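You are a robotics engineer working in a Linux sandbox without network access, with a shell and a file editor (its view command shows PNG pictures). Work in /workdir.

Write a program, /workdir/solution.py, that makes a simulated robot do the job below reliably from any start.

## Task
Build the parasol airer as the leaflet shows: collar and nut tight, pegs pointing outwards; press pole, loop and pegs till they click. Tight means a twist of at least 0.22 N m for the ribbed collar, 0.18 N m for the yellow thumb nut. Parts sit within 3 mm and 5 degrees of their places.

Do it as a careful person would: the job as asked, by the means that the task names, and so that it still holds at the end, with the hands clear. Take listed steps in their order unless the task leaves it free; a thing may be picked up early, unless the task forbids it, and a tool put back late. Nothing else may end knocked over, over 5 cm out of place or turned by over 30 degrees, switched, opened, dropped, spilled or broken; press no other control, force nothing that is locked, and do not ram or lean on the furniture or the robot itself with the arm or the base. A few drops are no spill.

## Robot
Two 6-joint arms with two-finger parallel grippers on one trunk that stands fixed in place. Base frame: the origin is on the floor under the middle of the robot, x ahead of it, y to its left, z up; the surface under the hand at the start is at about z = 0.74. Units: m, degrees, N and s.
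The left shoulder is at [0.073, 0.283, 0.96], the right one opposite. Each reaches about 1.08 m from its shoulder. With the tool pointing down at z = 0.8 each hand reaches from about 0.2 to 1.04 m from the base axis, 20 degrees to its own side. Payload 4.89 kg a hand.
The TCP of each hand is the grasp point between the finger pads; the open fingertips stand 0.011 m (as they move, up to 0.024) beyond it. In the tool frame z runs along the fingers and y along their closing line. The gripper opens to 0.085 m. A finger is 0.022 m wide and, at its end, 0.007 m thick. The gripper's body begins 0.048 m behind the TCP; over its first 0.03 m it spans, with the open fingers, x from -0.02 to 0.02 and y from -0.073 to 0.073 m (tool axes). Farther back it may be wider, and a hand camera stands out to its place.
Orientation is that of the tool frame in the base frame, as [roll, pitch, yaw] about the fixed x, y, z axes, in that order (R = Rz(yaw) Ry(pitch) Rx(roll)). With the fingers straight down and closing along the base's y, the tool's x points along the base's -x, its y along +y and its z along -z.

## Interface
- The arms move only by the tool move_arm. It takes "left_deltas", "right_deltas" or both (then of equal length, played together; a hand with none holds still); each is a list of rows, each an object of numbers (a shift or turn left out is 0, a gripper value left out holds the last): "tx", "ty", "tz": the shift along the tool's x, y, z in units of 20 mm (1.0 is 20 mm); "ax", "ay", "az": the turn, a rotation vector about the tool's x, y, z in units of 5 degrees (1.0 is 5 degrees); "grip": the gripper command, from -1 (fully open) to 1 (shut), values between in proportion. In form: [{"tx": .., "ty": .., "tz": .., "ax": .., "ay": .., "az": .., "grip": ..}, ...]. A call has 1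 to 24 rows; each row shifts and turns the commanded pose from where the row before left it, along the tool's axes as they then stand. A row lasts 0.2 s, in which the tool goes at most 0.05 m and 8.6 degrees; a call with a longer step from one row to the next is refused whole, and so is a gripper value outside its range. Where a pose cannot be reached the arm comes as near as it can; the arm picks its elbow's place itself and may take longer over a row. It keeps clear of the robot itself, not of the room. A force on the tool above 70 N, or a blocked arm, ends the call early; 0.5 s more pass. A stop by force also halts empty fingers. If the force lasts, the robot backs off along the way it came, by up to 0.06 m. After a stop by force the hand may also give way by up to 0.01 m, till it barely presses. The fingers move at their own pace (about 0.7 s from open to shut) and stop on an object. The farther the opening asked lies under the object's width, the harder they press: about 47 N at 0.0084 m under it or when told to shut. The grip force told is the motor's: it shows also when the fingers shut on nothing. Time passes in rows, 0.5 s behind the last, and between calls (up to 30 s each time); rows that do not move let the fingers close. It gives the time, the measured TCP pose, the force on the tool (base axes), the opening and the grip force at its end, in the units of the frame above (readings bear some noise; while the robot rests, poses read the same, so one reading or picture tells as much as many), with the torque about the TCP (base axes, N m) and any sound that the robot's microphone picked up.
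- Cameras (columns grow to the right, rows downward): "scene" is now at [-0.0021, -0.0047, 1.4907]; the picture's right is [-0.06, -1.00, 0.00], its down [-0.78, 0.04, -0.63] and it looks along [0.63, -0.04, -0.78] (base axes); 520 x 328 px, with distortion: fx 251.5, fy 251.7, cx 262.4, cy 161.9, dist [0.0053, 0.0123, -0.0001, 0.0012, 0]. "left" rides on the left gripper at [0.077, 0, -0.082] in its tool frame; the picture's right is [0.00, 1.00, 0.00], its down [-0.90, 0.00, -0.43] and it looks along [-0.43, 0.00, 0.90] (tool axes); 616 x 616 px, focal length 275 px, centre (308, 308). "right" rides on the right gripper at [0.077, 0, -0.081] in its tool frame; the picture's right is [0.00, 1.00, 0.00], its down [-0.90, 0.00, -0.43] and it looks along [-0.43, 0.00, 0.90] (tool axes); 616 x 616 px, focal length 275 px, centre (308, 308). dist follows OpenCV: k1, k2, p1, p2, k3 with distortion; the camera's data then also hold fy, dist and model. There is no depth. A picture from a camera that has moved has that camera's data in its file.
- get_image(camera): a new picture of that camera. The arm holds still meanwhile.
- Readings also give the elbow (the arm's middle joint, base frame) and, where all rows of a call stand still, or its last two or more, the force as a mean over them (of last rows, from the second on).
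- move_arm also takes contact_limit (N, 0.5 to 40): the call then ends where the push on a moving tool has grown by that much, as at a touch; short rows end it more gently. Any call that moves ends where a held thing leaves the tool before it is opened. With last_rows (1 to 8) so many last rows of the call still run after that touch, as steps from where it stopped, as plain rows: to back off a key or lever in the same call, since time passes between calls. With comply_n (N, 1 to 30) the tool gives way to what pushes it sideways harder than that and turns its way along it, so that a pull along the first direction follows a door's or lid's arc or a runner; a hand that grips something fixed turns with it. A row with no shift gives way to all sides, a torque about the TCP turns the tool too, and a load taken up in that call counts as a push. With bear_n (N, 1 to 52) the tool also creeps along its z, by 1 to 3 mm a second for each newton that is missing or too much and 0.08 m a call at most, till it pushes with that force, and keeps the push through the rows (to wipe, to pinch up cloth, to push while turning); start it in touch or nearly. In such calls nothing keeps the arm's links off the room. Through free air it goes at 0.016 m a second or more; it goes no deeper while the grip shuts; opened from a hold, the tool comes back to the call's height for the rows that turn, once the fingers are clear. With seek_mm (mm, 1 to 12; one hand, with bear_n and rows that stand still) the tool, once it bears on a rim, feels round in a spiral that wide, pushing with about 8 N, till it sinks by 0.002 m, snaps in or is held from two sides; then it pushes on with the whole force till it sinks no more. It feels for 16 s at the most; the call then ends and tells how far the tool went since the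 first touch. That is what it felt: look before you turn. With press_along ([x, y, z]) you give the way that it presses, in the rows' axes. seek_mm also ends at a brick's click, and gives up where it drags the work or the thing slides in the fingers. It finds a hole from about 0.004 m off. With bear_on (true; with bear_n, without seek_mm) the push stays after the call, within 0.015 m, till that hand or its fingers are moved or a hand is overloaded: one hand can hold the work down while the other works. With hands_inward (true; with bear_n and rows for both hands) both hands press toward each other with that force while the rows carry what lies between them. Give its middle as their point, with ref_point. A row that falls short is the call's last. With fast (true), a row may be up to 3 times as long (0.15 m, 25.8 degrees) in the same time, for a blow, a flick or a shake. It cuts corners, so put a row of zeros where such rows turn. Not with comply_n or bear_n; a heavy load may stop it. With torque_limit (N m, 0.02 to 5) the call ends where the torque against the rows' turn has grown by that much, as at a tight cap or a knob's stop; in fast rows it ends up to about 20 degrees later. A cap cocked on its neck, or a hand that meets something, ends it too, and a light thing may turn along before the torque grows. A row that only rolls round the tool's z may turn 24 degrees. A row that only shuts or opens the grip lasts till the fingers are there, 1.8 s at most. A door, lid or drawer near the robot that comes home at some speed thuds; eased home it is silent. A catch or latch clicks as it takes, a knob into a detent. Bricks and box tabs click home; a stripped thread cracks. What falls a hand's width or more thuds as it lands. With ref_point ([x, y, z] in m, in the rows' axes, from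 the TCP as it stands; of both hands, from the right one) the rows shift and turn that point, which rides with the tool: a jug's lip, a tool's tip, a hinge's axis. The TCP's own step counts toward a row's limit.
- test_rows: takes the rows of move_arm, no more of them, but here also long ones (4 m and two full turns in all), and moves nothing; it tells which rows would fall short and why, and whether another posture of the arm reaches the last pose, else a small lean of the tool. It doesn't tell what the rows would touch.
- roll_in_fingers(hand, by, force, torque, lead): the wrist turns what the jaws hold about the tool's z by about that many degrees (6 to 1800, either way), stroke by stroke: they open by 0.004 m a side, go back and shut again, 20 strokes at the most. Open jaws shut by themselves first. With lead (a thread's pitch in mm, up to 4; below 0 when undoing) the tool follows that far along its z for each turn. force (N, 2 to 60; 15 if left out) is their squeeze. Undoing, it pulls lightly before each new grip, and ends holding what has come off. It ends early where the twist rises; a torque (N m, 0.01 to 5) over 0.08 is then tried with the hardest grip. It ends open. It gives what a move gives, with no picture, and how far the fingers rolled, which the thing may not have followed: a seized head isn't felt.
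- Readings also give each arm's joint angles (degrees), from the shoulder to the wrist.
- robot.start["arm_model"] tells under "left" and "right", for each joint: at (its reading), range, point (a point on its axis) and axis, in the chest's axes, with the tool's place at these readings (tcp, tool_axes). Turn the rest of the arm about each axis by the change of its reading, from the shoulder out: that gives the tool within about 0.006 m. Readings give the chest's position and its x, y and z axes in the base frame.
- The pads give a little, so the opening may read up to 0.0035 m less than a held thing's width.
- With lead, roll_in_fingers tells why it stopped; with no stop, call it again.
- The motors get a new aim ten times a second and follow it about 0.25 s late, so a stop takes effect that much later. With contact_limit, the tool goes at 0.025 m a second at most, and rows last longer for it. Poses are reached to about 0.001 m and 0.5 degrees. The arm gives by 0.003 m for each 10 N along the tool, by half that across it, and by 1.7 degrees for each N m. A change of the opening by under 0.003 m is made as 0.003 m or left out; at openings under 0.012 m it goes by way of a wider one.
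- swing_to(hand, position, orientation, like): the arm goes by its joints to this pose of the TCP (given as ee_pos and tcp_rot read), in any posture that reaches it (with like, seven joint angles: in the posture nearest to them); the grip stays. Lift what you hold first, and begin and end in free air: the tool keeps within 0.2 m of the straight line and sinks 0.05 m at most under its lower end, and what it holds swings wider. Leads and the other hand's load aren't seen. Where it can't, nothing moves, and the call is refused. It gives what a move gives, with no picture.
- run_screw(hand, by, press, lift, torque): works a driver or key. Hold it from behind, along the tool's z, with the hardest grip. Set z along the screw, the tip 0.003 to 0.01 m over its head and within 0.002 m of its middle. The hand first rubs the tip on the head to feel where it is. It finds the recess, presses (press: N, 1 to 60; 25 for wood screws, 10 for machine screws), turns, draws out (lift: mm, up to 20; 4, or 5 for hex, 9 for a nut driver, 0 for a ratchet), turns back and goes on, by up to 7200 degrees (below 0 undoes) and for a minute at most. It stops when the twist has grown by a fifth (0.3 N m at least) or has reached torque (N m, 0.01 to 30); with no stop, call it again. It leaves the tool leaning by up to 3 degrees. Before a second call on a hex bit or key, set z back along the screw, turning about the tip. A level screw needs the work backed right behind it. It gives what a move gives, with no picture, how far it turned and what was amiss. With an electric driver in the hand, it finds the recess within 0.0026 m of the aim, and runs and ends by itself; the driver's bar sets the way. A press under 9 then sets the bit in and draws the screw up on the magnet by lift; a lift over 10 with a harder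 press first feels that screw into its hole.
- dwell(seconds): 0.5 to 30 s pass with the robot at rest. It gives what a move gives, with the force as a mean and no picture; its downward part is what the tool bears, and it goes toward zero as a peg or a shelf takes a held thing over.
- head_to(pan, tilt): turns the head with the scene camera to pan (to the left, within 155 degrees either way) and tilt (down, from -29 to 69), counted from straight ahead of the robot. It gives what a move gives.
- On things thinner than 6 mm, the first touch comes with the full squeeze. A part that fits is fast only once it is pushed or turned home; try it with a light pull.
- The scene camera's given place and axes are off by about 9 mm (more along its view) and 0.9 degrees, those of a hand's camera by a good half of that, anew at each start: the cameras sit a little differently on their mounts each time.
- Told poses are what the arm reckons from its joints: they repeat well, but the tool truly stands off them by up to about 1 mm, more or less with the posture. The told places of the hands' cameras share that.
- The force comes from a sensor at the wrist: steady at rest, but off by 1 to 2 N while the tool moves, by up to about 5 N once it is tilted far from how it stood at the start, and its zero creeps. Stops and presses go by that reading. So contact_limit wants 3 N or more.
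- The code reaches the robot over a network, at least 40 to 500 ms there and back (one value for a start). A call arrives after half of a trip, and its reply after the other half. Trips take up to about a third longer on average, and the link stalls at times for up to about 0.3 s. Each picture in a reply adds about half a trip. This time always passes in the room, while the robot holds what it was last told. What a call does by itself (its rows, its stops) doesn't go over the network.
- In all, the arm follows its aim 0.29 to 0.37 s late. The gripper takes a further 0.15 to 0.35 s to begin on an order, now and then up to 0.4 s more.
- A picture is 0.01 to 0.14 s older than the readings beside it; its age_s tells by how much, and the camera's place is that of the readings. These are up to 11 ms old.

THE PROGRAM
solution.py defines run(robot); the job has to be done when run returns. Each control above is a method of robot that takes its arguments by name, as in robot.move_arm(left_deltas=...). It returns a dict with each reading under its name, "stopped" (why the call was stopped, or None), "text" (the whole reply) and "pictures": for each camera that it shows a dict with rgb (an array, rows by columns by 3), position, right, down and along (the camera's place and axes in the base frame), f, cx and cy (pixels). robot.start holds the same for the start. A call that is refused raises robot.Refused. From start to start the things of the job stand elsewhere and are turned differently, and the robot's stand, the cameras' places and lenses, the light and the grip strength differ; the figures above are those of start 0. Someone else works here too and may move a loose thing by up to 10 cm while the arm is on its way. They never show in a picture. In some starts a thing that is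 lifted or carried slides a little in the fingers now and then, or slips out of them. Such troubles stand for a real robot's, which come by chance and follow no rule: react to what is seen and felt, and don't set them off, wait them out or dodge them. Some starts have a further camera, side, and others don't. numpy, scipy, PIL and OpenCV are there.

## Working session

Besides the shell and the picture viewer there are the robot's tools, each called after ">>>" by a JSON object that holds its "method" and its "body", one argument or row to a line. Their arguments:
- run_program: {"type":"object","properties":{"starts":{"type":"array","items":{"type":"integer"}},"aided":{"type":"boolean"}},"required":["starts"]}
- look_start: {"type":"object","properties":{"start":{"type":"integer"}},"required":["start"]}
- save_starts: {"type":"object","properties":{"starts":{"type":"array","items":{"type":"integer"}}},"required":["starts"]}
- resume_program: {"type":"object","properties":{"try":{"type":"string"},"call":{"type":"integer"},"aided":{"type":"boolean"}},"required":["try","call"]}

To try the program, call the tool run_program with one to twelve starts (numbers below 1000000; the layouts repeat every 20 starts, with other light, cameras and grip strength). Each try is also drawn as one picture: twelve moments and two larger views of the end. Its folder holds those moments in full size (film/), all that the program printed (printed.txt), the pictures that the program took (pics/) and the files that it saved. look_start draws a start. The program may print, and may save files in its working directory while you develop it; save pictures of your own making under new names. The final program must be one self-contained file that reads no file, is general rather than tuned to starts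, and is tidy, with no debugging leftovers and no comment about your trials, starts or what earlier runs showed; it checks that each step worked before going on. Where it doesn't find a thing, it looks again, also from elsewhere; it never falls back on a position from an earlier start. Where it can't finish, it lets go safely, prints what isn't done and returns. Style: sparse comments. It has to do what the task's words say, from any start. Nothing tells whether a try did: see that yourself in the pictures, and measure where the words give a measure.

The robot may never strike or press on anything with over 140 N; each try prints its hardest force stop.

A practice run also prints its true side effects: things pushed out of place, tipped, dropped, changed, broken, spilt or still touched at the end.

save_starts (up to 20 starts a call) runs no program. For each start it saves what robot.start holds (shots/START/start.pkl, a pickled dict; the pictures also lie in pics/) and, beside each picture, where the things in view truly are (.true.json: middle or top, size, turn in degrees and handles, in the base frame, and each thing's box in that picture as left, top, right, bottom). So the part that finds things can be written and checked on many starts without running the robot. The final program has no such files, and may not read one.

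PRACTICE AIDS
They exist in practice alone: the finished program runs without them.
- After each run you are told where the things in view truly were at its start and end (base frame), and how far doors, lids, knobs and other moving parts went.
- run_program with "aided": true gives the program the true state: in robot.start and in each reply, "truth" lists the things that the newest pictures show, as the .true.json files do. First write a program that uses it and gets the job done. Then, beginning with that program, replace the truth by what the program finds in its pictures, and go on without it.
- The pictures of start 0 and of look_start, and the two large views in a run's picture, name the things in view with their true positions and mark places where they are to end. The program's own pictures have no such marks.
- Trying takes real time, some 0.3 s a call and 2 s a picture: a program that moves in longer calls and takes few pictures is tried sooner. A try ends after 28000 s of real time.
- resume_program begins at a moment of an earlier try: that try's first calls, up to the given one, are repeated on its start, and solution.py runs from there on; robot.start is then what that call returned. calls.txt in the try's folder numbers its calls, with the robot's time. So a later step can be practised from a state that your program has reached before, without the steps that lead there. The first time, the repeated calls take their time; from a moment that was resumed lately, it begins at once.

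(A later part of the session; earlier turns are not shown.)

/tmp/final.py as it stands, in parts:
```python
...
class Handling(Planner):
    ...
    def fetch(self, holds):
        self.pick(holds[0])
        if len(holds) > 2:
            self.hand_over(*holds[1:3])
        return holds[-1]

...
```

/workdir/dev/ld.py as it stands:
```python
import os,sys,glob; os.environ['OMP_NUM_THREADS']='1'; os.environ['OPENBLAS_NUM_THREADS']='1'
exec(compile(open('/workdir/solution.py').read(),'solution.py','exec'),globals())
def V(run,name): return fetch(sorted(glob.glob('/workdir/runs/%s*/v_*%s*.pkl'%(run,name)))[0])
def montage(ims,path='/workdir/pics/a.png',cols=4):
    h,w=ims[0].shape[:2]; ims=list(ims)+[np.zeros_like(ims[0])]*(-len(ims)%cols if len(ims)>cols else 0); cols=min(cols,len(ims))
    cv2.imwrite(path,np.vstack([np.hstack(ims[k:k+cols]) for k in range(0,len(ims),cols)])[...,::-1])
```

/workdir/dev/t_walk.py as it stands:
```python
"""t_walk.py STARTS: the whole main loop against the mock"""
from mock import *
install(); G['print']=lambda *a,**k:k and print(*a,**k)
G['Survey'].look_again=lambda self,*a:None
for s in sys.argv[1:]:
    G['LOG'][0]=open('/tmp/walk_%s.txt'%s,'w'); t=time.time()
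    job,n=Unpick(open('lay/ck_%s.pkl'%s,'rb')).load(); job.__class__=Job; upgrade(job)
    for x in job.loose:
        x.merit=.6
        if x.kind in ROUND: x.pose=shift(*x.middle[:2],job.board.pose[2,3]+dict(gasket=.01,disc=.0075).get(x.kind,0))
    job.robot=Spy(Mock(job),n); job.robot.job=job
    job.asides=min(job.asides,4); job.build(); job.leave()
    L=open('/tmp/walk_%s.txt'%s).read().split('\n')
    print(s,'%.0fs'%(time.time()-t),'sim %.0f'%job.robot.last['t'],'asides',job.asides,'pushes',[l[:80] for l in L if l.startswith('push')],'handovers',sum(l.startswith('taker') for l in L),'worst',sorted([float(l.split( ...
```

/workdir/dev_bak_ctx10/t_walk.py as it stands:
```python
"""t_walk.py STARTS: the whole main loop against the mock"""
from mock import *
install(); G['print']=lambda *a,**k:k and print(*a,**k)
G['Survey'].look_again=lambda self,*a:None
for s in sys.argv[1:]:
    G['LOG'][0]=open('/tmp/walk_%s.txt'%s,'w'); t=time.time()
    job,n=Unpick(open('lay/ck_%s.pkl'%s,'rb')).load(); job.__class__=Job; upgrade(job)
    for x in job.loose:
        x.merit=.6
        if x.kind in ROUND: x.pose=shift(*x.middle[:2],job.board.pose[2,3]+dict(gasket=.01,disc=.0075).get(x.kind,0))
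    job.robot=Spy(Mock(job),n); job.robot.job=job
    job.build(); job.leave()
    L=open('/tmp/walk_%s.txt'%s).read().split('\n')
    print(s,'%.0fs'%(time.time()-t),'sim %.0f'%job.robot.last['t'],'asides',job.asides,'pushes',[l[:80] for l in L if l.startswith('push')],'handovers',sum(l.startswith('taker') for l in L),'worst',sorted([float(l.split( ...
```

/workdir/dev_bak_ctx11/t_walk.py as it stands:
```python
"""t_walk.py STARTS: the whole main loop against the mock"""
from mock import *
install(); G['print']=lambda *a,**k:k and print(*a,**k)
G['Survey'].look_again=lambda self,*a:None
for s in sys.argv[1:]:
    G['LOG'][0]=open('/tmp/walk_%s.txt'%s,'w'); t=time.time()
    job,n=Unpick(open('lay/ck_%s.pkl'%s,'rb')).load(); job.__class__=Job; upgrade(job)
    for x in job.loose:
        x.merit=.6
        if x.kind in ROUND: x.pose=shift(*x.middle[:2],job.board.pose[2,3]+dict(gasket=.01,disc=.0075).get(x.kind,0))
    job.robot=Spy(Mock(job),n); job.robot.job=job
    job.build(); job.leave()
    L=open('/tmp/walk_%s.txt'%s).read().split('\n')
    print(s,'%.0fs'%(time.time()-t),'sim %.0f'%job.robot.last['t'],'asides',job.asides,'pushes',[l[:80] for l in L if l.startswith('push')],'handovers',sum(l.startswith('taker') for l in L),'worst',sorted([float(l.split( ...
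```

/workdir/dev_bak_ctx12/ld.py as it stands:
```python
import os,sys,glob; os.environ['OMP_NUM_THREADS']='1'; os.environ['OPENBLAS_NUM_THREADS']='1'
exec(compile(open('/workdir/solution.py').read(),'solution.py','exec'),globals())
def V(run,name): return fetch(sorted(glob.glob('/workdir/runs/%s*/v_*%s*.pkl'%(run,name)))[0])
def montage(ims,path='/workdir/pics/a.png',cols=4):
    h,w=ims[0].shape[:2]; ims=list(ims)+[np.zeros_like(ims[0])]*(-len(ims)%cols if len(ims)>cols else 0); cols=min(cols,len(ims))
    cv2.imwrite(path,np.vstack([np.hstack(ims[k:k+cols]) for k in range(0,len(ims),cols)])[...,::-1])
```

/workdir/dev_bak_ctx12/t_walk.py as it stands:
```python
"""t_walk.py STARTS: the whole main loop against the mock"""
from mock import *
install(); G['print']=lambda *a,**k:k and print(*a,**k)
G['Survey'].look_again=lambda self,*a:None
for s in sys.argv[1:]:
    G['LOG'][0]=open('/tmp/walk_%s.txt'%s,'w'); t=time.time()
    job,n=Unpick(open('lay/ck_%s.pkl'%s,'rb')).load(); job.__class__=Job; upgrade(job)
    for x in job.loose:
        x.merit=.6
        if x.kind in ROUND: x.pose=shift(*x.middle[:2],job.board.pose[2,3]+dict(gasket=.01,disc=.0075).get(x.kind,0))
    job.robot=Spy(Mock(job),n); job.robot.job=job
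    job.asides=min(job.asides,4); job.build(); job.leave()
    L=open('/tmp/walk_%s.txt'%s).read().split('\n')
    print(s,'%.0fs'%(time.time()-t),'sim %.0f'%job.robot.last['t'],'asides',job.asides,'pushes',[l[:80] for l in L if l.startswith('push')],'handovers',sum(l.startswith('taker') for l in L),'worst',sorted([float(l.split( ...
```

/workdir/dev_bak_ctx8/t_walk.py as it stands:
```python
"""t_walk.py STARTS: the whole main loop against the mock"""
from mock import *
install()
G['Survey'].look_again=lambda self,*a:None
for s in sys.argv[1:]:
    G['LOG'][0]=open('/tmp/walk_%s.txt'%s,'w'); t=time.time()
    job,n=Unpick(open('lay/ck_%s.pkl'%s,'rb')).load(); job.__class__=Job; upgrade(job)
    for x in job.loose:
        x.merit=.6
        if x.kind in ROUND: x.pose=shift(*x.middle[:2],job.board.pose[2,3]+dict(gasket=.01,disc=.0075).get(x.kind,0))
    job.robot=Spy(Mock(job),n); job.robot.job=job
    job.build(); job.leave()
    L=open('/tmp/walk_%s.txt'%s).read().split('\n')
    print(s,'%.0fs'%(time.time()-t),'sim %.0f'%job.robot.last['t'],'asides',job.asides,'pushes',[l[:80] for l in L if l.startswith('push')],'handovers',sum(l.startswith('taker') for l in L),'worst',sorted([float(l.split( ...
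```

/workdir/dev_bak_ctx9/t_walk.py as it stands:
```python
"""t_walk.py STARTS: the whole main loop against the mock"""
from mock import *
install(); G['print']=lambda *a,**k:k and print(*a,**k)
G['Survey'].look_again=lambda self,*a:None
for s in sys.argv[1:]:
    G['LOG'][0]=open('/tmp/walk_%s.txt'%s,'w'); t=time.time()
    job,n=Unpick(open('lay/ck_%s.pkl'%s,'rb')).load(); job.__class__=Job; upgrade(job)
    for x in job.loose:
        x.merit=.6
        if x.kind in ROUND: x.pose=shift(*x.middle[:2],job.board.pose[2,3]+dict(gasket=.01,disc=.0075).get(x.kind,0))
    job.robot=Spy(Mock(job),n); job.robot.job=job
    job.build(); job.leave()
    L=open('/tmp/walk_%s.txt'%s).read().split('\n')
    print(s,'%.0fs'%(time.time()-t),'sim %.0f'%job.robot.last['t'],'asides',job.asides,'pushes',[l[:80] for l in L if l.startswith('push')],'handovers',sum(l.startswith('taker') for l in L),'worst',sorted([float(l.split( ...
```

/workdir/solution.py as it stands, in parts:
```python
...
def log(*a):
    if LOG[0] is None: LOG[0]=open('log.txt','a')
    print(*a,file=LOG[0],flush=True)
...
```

```bash
cd /workdir/dev; ls lay | tr '\n' ' '; (timeout 560 python3 t_walk.py 4 11 12 13 2>&1 | cut -c1-260) > /tmp/o1 & timeout 560 python3 t_walk.py 6 16 15 3 2>&1 | cut -c1-260; wait; cat /tmp/o1
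```

```text
ck_0.pkl ck_1.pkl ck_10.pkl ck_11.pkl ck_12.pkl ck_13.pkl ck_14.pkl ck_15.pkl ck_16.pkl ck_17.pkl ck_19.pkl ck_2.pkl ck_3.pkl ck_4.pkl ck_5.pkl ck_6.pkl ck_7.pkl ck_8.pkl ck_9.pkl ck_a.pkl ck_b.pkl stuck_10_arm.pkl stuck_11_arm.pkl stuck_11_peg.pkl stuck_13_arm.pkl stuck_14_peg.pkl stuck_19_peg.pkl stuck_1_peg.pkl stuck_4_loop.pkl stuck_4_peg.pkl stuck_5_loop.pkl stuck_7_peg.pkl views_0.pkl views_1.pkl views_10.pkl views_11.pkl views_12.pkl views_13.pkl views_14.pkl views_15.pkl views_16.pkl views_17.pkl views_19.pkl views_2.pkl views_3.pkl views_4.pkl views_5.pkl views_6.pkl views_7.pkl views_8.pkl views_9.pkl 6 69s sim 969 asides 0 pushes [] handovers 8 worst [1.92, 1.94, 2.04] []
16 77s sim 1030 asides 2 pushes [] handovers 8 worst [1.36, 1.6, 1.93] []
15 86s sim 1015 asides 2 pushes [] handovers 8 worst [1.9, 1.93, 2.06] []
3 76s sim 991 asides 2 pushes [] handovers 6 worst [1.5, 1.94, 2.09] []
solution.py:2036: UserWarning: Gimbal lock detected. Setting third angle to zero since it is not possible to uniquely determine all angles.
  log('plan', holds[0].part.kind, rel(self, holds[0].part.pose), ' | '.join('%s %.2f w%.0f o%.0f %s' % (h.hand.name, h.cost, h.grasp.width * 1000, h.opening * 1000, rel(self, h.tool)) for h in holds))
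4 118s sim 1094 asides 8 pushes ['push peg (-54.0 385.7 15.5) (81.5 -1.0 -163.7) (-3.8 -15.5 0.0) left (-49.2 416.', 'push peg (-57.8 370.2 15.5) (81.5 -1.0 -163.7) (-3.8 -15.5 0.0) left (-52.3 403.'] handovers 6 worst [2.04, 3.18, 3.34] []
11 91s sim 1006 asides 2 pushes ['push peg (-152.0 381.9 15.8) (80.8 -0.9 -84.4) (31.9 3.0 0.0) left (-178.9 368.2'] handovers 7 worst [1.93, 2.04, 2.36] []
12 45s sim 440 asides 0 pushes [] handovers 3 worst [0.62, 0.63, 2.1] ["no arm is to be seen') ", "no arm is to be seen') ", "no arm is to be seen') "]
13 86s sim 1046 asides 3 pushes ['push arm (-73.9 139.2 4.9) (88.8 -1.0 83.3) (-1.9 -15.9 0.0) left (-54.3 269.0 2'] handovers 10 worst [1.4, 2.1, 3.35] []
```

```bash
cd /workdir/dev; python3 - <<'E'
from ld import *
job,n=fetch('lay/ck_12.pkl'); print(sum(t.kind=='arm' for t in job.loose),'arms in the mock file of layout 12')
E
python3 final.py; cp ../solution.py ../solution_052.py; diff ../solution_050.py ../solution.py | grep '^>' | cut -c1-170
```

```text
5 arms in the mock file of layout 12
lines 2601 longest 162
unused: ['run'] []
undefined: set()
>     BERTHS = ((0.008, 0.018), (0.008, 0.008), (0.004, 0.004), (0.004, 0.004))  # for small moves and for sweeping ones
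>         self.ends, self.known, self.leeway = [], {}, LEEWAY
>         self.berths = self.BERTHS[0 if load else 1:]
>         self.berth = self.berths[0]
>             berth = self.berth[int(norm((B - A)[:2, 3]) > 0.06 or degrees > 30)]
>                 need = np.min([np.maximum(at, -0.004) - 0.001 + 15 * berth * norm(T[:3, 3] - E[:3, 3]) for E, at in self.ends], 0)
>                 free, s = np.all(gaps >= np.minimum(need, berth)), s + max(gaps.min(), 0.004) / span
>         self.berth = self.berths[-1]
>         for self.berth in self.berths:
>         paused = [T for corner in way for T in (corner, corner)][:-1]
>         reply = self.play({hand: self.track(hand, paused, step, degrees)}, fast=True)
> def fixtures(place):
>     return [Thing(kind, place) for kind in ('foot', 'racks', 'board')]
> 
> 
>         tools, placed = [view.pose @ inv(hand.mount) for view in views], place_on_fingers(mean, hand.mount, pads)
> 
>         def seen_from(mount):
>             for view, tool in zip(views, tools):
>                 view.pose = tool @ mount
>             return views
> 
>         def refined(mount, place):
>             for _ in range(2):
>                 change, move = calibrate(seen_from(mount), View(mean, mount), pads, fixtures(place))
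>                 mount, place = mount @ change, move @ place
>             things = fixtures(place)
>             fits = [fit(views, t, slack(0.01, 0.001), [o for o in things if o is not t], searches=0) for t in things]
>             return np.mean([t.support for t in fits]), mount, place
> 
>         tries = []
>         for lean in np.vstack([np.zeros(3), np.eye(3), -np.eye(3)]):
>             mount = frame(rotvec(np.radians(0.9) * placed[:3, :3] @ lean)) @ placed
>             foot = fit(seen_from(mount), Thing('foot', rough), slack((20, 20, 3), 0.01), searches=4)
>             board = fit(views, Thing('board', foot.pose), slack((4, 4, 2), (0.01, 0.01, 3)), [foot], pivot=foot.middle, searches=3)
>             tries.append(refined(mount, board.pose))
>         _, hand.mount, place = refined(*max(tries, key=lambda each: each[0])[1:])
>         return place
>         self.follow_board(views)
>     def follow_board(self, views):
>         """Finds the board anew if it has slid, with all that lies on it."""
>         racks, riders = self.fixed[0], self.built + self.loose
>         whole, pivot = racks.carrying([self.board]), self.board.pose[:3, 3]
>         seen = fit(views, whole, slack((0.7, 0.7, 0.3), (0.01, 0.01, 0.2)), riders, limit=120)
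>         if seen.seen > 300 and seen.support < 0.27:
>             starts = [whole.at(shift(x, y, 0) @ whole.pose @ turn(Z, yaw))
>                       for x, y, yaw in itertools.product((-0.04, -0.02, 0, 0.02, 0.04), (-0.04, -0.02, 0, 0.02, 0.04), (-4, 0, 4))]
>             tries = [fit(views[:3], t, slack((8, 8, 0.1), (0.01, 0.01, 2)), pivot=pivot, searches=3, limit=40) for t in starts]
>             best = fit(views, max(tries, key=lambda t: t.support), slack((2, 2, 0.1), (0.01, 0.01, 0.5)), pivot=pivot, limit=120)
>             if clearly_better(best, seen) is best:
>                 self.move_all(best.pose @ inv(whole.pose), [self.board, racks, *riders])
> 
>             self.move_all(seen.pose @ inv(airer.pose), self.built)
>     def move_all(self, move, things):
>         self.move_all(displaced(move, mark), group if held.kind == 'peg' else self.built)
>                 self.move_all(dragged, self.built)
>         self.move_all(star.pose @ inv(hub.pose), self.built if apart(star.pose, hub.pose)[1] > 7 else top)
>                 self.move_all(seen.pose @ inv(arm.pose), group)
>             self.move_all(about(turn(Z, spin), hub.middle), self.fitted('pole', 'hub'))
>         self.move_all(back, group)
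```

```bash
cd /workdir; cmp solution.py solution_052.py && echo same; grep -c "log(" solution.py
```

```text
same
0
```

>>> {"method": "run_program", "body": {
  "starts": [111,116,112,113,115,117]
}}

```text
start 111: the program ran to its end; ended at 1964 s after 919 calls; force stops 0; side effects: none; picture: runs/053_start111/film.png
truly, at the start (base frame, m): drip dish middle [0.782, -0.306, 0.758], turned -82.0 degrees; dish gasket middle [0.635, -0.335, 0.761], turned -90.0 degrees; slotted hub middle [0.762, -0.125, 0.76], turned -99.0 degrees; airer arm middle [0.798, 0.365, 0.77], turned 69.0 degrees; airer arm middle [0.684, 0.292, 0.761], turned -99.0 degrees; airer arm middle [0.558, 0.36, 0.755], turned -82.0 degrees; airer arm middle [0.775, 0.261, 0.77], turned 0.0 degrees; airer arm middle [0.775, 0.224, 0.77], turned 0.0 degrees; airer arm middle [0.876, 0.183, 0.746], turned -96.0 degrees; clamp disc middle [0.567, -0.24, 0.761], turned -90.0 degrees; ribbed collar middle [0.64, -0.245, 0.757], turned -90.0 degrees; six-sided pole middle [0.57, 0.007, 0.769], turned 98.0 degrees; clip-on peg middle [0.608, 0.385, 0.756], turned -85.0 degrees; clip-on peg middle [0.684, 0.418, 0.752], turned 72.0 degrees; clip-on peg middle [0.627, 0.298, 0.795], turned -180.0 degrees; clip-on peg middle [0.627, 0.26, 0.795], turned -180.0 degrees
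truly, at the end (base frame, m): drip dish middle [0.74, 0.008, 0.776], turned -89.0 degrees; dish gasket middle [0.74, 0.009, 0.772], turned -98.0 degrees; slotted hub middle [0.739, 0.01, 0.914], turned -99.0 degrees; airer arm middle [0.67, -0.018, 0.927], turned -159.0 degrees; airer arm middle [0.681, 0.056, 0.927], turned 142.0 degrees; airer arm middle [0.75, 0.084, 0.927], turned 83.0 degrees; airer arm middle [0.727, -0.064, 0.927], turned -100.0 degrees; airer arm middle [0.809, 0.036, 0.927], turned 21.0 degrees; airer arm middle [0.798, -0.037, 0.927], turned -39.0 degrees; clamp disc middle [0.74, 0.01, 0.941], turned -105.0 degrees; ribbed collar middle [0.74, 0.009, 0.783], turned -106.0 degrees; six-sided pole middle [0.74, 0.009, 0.87], turned -39.0 degrees; clip-on peg middle [0.634, 0.097, 0.911], turned 143.0 degrees; clip-on peg middle [0.844, -0.08, 0.912], turned -36.0 degrees; clip-on peg middle [0.611, -0.036, 0.911], turned -159.0 degrees; clip-on peg middle [0.712, -0.125, 0.912], turned -100.0 degrees
Hitch: the dish slipped in the fingers
Hitch: the collar is not where it was

start 116: the program ran to its end; ended at 1607 s after 710 calls; force stops 0; side effects: none; picture: runs/053_start116/film.png
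truly, at the start (base frame, m): drip dish middle [0.67, -0.285, 0.758], turned -90.0 degrees; dish gasket middle [0.535, -0.335, 0.761], turned -90.0 degrees; slotted hub middle [0.475, -0.155, 0.76], turned -90.0 degrees; airer arm middle [0.696, 0.381, 0.754], turned 70.0 degrees; airer arm middle [0.581, 0.232, 0.761], turned -95.0 degrees; airer arm middle [0.675, 0.298, 0.77], turned 0.0 degrees; airer arm middle [0.675, 0.261, 0.77], turned 0.0 degrees; airer arm middle [0.425, 0.183, 0.753], turned 81.0 degrees; airer arm middle [0.642, 0.169, 0.755], turned 15.0 degrees; clamp disc middle [0.467, -0.24, 0.761], turned -90.0 degrees; ribbed collar middle [0.54, -0.245, 0.757], turned -90.0 degrees; six-sided pole middle [0.47, 0.007, 0.769], turned 96.0 degrees; clip-on peg middle [0.581, 0.38, 0.756], turned -8.0 degrees; clip-on peg middle [0.527, 0.336, 0.795], turned -180.0 degrees; clip-on peg middle [0.469, 0.342, 0.756], turned 177.0 degrees; clip-on peg middle [0.482, 0.299, 0.756], turned 22.0 degrees
truly, at the end (base frame, m): drip dish middle [0.634, 0.011, 0.776], turned -88.0 degrees; dish gasket middle [0.635, 0.011, 0.772], turned -91.0 degrees; slotted hub middle [0.634, 0.011, 0.914], turned -93.0 degrees; airer arm middle [0.572, 0.052, 0.927], turned 146.0 degrees; airer arm middle [0.63, -0.064, 0.927], turned -93.0 degrees; airer arm middle [0.567, -0.022, 0.927], turned -154.0 degrees; airer arm middle [0.702, 0.043, 0.927], turned 26.0 degrees; airer arm middle [0.64, 0.085, 0.927], turned 85.0 degrees; airer arm middle [0.696, -0.031, 0.927], turned -34.0 degrees; clamp disc middle [0.635, 0.011, 0.941], turned -98.0 degrees; ribbed collar middle [0.634, 0.011, 0.783], turned -97.0 degrees; six-sided pole middle [0.634, 0.011,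 0.87], turned -32.0 degrees; clip-on peg middle [0.76, 0.066, 0.911], turned 25.0 degrees; clip-on peg middle [0.509, -0.046, 0.911], turned -154.0 degrees; clip-on peg middle [0.649, 0.147, 0.911], turned 86.0 degrees; clip-on peg middle [0.522, 0.091, 0.911], turned 147.0 degrees
Hitch: the loop is not held as it was

start 112: the program ran to its end; ended at 1404 s after 585 calls; force stops 0; side effects: none; picture: runs/053_start112/film.png
truly, at the start (base frame, m): drip dish middle [0.67, -0.235, 0.758], turned -90.0 degrees; dish gasket middle [0.535, -0.285, 0.761], turned -90.0 degrees; slotted hub middle [0.475, -0.105, 0.76], turned -90.0 degrees; airer arm middle [0.668, 0.421, 0.754], turned 88.0 degrees; airer arm middle [0.47, 0.362, 0.755], turned -87.0 degrees; airer arm middle [0.441, 0.432, 0.754], turned 48.0 degrees; airer arm middle [0.675, 0.311, 0.77], turned 0.0 degrees; airer arm middle [0.675, 0.274, 0.77], turned 0.0 degrees; airer arm middle [0.654, 0.158, 0.755], turned -21.0 degrees; clamp disc middle [0.467, -0.19, 0.761], turned -90.0 degrees; ribbed collar middle [0.665, -0.079, 0.757], turned -124.0 degrees; six-sided pole middle [0.47, 0.057, 0.769], turned 97.0 degrees; clip-on peg middle [0.58, 0.408, 0.756], turned -146.0 degrees; clip-on peg middle [0.583, 0.295, 0.756], turned -6.0 degrees; clip-on peg middle [0.727, 0.362, 0.762], turned -44.0 degrees; clip-on peg middle [0.527, 0.31, 0.795], turned -180.0 degrees
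truly, at the end (base frame, m): drip dish middle [0.637, 0.055, 0.776], turned -86.0 degrees; dish gasket middle [0.638, 0.056, 0.772], turned -92.0 degrees; slotted hub middle [0.638, 0.056, 0.914], turned -93.0 degrees; airer arm middle [0.575, 0.097, 0.927], turned 147.0 degrees; airer arm middle [0.571, 0.023, 0.927], turned -153.0 degrees; airer arm middle [0.642, 0.131, 0.927], turned 86.0 degrees; airer arm middle [0.633, -0.018, 0.927], turned -94.0 degrees; airer arm middle [0.705, 0.089, 0.927], turned 26.0 degrees; airer arm middle [0.7, 0.015, 0.927], turned -33.0 degrees; clamp disc middle [0.638, 0.056, 0.941], turned -108.0 degrees; ribbed collar middle [0.638, 0.056, 0.783], turned -127.0 degrees; six-sided pole middle [0.638, 0.056, 0.87], turned 28.0 degrees; clip-on peg middle [0.651, 0.193, 0.911], turned 88.0 degrees; clip-on peg middle [0.524, 0.135, 0.911], turned 148.0 degrees; clip-on peg middle [0.513, -0.002, 0.911], turned -152.0 degrees; clip-on peg middle [0.75, -0.023, 0.912], turned -33.0 degrees

start 113: the program ran to its end; ended at 1637 s after 696 calls; force stops 0; side effects: none; picture: runs/053_start113/film.png
truly, at the start (base frame, m): drip dish middle [0.72, -0.335, 0.758], turned -90.0 degrees; dish gasket middle [0.585, -0.385, 0.761], turned -90.0 degrees; slotted hub middle [0.541, -0.2, 0.76], turned 25.0 degrees; airer arm middle [0.782, 0.325, 0.754], turned 128.0 degrees; airer arm middle [0.725, 0.285, 0.77], turned 0.0 degrees; airer arm middle [0.725, 0.248, 0.77], turned 0.0 degrees; airer arm middle [0.619, 0.154, 0.755], turned 83.0 degrees; airer arm middle [0.725, 0.174, 0.77], turned 0.0 degrees; airer arm middle [0.825, 0.105, 0.748], turned -92.0 degrees; clamp disc middle [0.517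, -0.29, 0.761], turned -90.0 degrees; ribbed collar middle [0.655, -0.184, 0.757], turned 135.0 degrees; six-sided pole middle [0.52, -0.043, 0.769], turned 97.0 degrees; clip-on peg middle [0.607, 0.346, 0.752], turned -23.0 degrees; clip-on peg middle [0.525, 0.17, 0.756], turned -129.0 degrees; clip-on peg middle [0.483, 0.273, 0.754], turned 60.0 degrees; clip-on peg middle [0.51, 0.232, 0.756], turned -135.0 degrees
truly, at the end (base frame, m): drip dish middle [0.686, -0.04, 0.776], turned -84.0 degrees; dish gasket middle [0.687, -0.04, 0.772], turned -90.0 degrees; slotted hub middle [0.686, -0.04, 0.914], turned 31.0 degrees; airer arm middle [0.686, 0.035, 0.927], turned 90.0 degrees; airer arm middle [0.752, -0.076, 0.927], turned -29.0 degrees; airer arm middle [0.75, -0.002, 0.927], turned 30.0 degrees; airer arm middle [0.688, -0.115, 0.927], turned -89.0 degrees; airer arm middle [0.622, -0.079, 0.927], turned -148.0 degrees; airer arm middle [0.621, -0.004, 0.927], turned 151.0 degrees; clamp disc middle [0.687, -0.041, 0.941], turned -100.0 degrees; ribbed collar middle [0.686, -0.041, 0.783], turned 127.0 degrees; six-sided pole middle [0.686, -0.041, 0.87], turned -28.0 degrees; clip-on peg middle [0.568, 0.031, 0.911], turned 151.0 degrees; clip-on peg middle [0.567, -0.108, 0.911], turned -149.0 degrees; clip-on peg middle [0.685, -0.177, 0.911], turned -89.0 degrees; clip-on peg middle [0.807, 0.026, 0.911], turned 31.0 degrees
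Hitch: the fingers did not close on the arm

start 115: the program ran to its end; ended at 1605 s after 681 calls; force stops 0; side effects: none; picture: runs/053_start115/film.png
truly, at the start (base frame, m): drip dish middle [0.62, -0.285, 0.758], turned -90.0 degrees; dish gasket middle [0.485, -0.335, 0.761], turned -90.0 degrees; slotted hub middle [0.589, -0.117, 0.76], turned -167.0 degrees; airer arm middle [0.625, 0.372, 0.77], turned 0.0 degrees; airer arm middle [0.625, 0.335, 0.77], turned 0.0 degrees; airer arm middle [0.625, 0.298, 0.77], turned 0.0 degrees; airer arm middle [0.625, 0.261, 0.77], turned 0.0 degrees; airer arm middle [0.625, 0.224, 0.77], turned 0.0 degrees; airer arm middle [0.574, 0.13, 0.755], turned -9.0 degrees; clamp disc middle [0.417, -0.24, 0.761], turned -90.0 degrees; ribbed collar middle [0.49, -0.245, 0.757], turned -90.0 degrees; six-sided pole middle [0.42, 0.007, 0.769], turned 98.0 degrees; clip-on peg middle [0.521, 0.226, 0.756], turned 157.0 degrees; clip-on peg middle [0.387, 0.23, 0.754], turned 140.0 degrees; clip-on peg middle [0.392, 0.303, 0.75], turned -91.0 degrees; clip-on peg middle [0.522, 0.319, 0.756], turned 161.0 degrees
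truly, at the end (base frame, m): drip dish middle [0.587, 0.011, 0.776], turned -100.0 degrees; dish gasket middle [0.588, 0.013, 0.772], turned -100.0 degrees; slotted hub middle [0.587, 0.012, 0.914], turned -160.0 degrees; airer arm middle [0.572, -0.061, 0.927], turned -102.0 degrees; airer arm middle [0.517, -0.012, 0.927], turned -162.0 degrees; airer arm middle [0.602, 0.086, 0.927], turned 79.0 degrees; airer arm middle [0.53, 0.061, 0.927], turned 140.0 degrees; airer arm middle [0.657, 0.037, 0.927], turned 20.0 degrees; airer arm middle [0.644, -0.036, 0.927], turned -40.0 degrees; clamp disc middle [0.587, 0.012, 0.941], turned -117.0 degrees; ribbed collar middle [0.587, 0.012, 0.783], turned -109.0 degrees; six-sided pole middle [0.587, 0.012, 0.87], turned -39.0 degrees; clip-on peg middle [0.485, 0.105, 0.911], turned 139.0 degrees; clip-on peg middle [0.689, -0.079, 0.911], turned -41.0 degrees; clip-on peg middle [0.456, -0.028, 0.911], turned -160.0 degrees; clip-on peg middle [0.618, 0.145, 0.911], turned 79.0 degrees
Hitch: the dish is not where it was

start 117: the program ran to its end; ended at 1774 s after 725 calls; force stops 0; side effects: none; picture: runs/053_start117/film.png
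truly, at the start (base frame, m): drip dish middle [0.673, -0.405, 0.758], turned -82.0 degrees; dish gasket middle [0.535, -0.435, 0.761], turned -90.0 degrees; slotted hub middle [0.494, -0.249, 0.76], turned -22.0 degrees; airer arm middle [0.675, 0.272, 0.77], turned 0.0 degrees; airer arm middle [0.675, 0.235, 0.77], turned 0.0 degrees; airer arm middle [0.675, 0.198, 0.77], turned 0.0 degrees; airer arm middle [0.675, 0.161, 0.77], turned 0.0 degrees; airer arm middle [0.675, 0.124, 0.77], turned 0.0 degrees; airer arm middle [0.603, 0.048, 0.755], turned 12.0 degrees; clamp disc middle [0.467, -0.34, 0.761], turned -90.0 degrees; ribbed collar middle [0.598, -0.244, 0.757], turned 92.0 degrees; six-sided pole middle [0.47, -0.093, 0.769], turned 97.0 degrees; clip-on peg middle [0.503, 0.259, 0.756], turned 25.0 degrees; clip-on peg middle [0.589, 0.241, 0.754], turned -160.0 degrees; clip-on peg middle [0.465, 0.176, 0.756], turned -130.0 degrees; clip-on peg middle [0.445, 0.245, 0.756], turned 177.0 degrees
truly, at the end (base frame, m): drip dish middle [0.638, -0.089, 0.776], turned -83.0 degrees; dish gasket middle [0.64, -0.088, 0.772], turned -95.0 degrees; slotted hub middle [0.638, -0.089, 0.914], turned -35.0 degrees; airer arm middle [0.705, -0.055, 0.927], turned 28.0 degrees; airer arm middle [0.572, -0.122, 0.927], turned -152.0 degrees; airer arm middle [0.642, -0.014, 0.927], turned 87.0 degrees; airer arm middle [0.701, -0.13, 0.927], turned -33.0 degrees; airer arm middle [0.577, -0.045, 0.927], turned 144.0 degrees; airer arm middle [0.633, -0.162, 0.927], turned -94.0 degrees; clamp disc middle [0.639, -0.09, 0.941], turned -107.0 degrees; ribbed collar middle [0.639, -0.089, 0.783], turned 87.0 degrees; six-sided pole middle [0.639, -0.089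, 0.87], turned -35.0 degrees; clip-on peg middle [0.65, 0.048, 0.911], turned 88.0 degrees; clip-on peg middle [0.53, -0.005, 0.911], turned 144.0 degrees; clip-on peg middle [0.625, -0.225, 0.911], turned -93.0 degrees; clip-on peg middle [0.751, -0.167, 0.911], turned -33.0 degrees
Hitch: the peg is not where it was
```

```bash
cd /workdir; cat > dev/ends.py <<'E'
import cv2,glob,sys,numpy as np
ims=[]
for d in sorted(glob.glob('/workdir/runs/%s_start*'%sys.argv[1])):
    f=sorted(glob.glob(d+'/pics/*.png'))[-2:]
    i=np.ascontiguousarray(cv2.imread(f[0])[::-1,::-1])[130:600,70:540]
    ims.append(cv2.putText(i.copy(),d[-8:],(5,20),0,.7,(0,255,255),2))
ims+=[ims[0]*0]*(-len(ims)%3)
cv2.imwrite('/workdir/pics/a.png',np.vstack([np.hstack(ims[k:k+3]) for k in range(0,len(ims),3)]))
E
python3 dev/ends.py 053; cat runs/053_start*/printed.txt
```

```text
Hitch: the dish slipped in the fingers
Hitch: the collar is not where it was
Hitch: the fingers did not close on the arm
Hitch: the dish is not where it was
Hitch: the loop is not held as it was
Hitch: the peg is not where it was
```

View /workdir/pics/a.png

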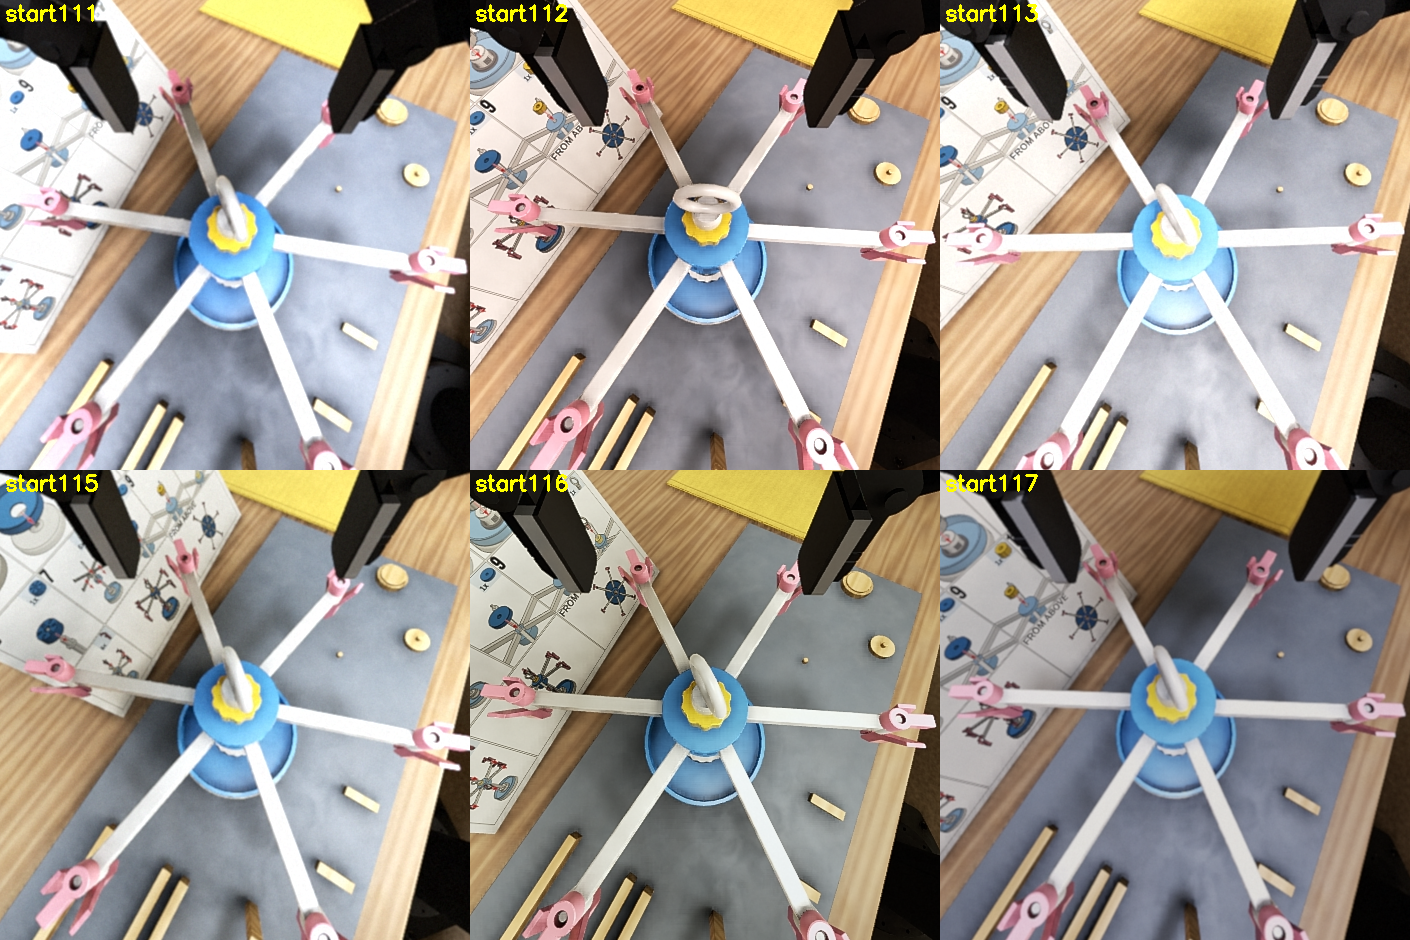

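```bash
cd /workdir; cmp solution.py solution_052.py && echo same; wc solution.py; ls runs | tail -8
```

```text
same
  2601  16358 131243 solution.py
051_start116
051_start128
053_start111
053_start112
053_start113
053_start115
053_start116
053_start117
```

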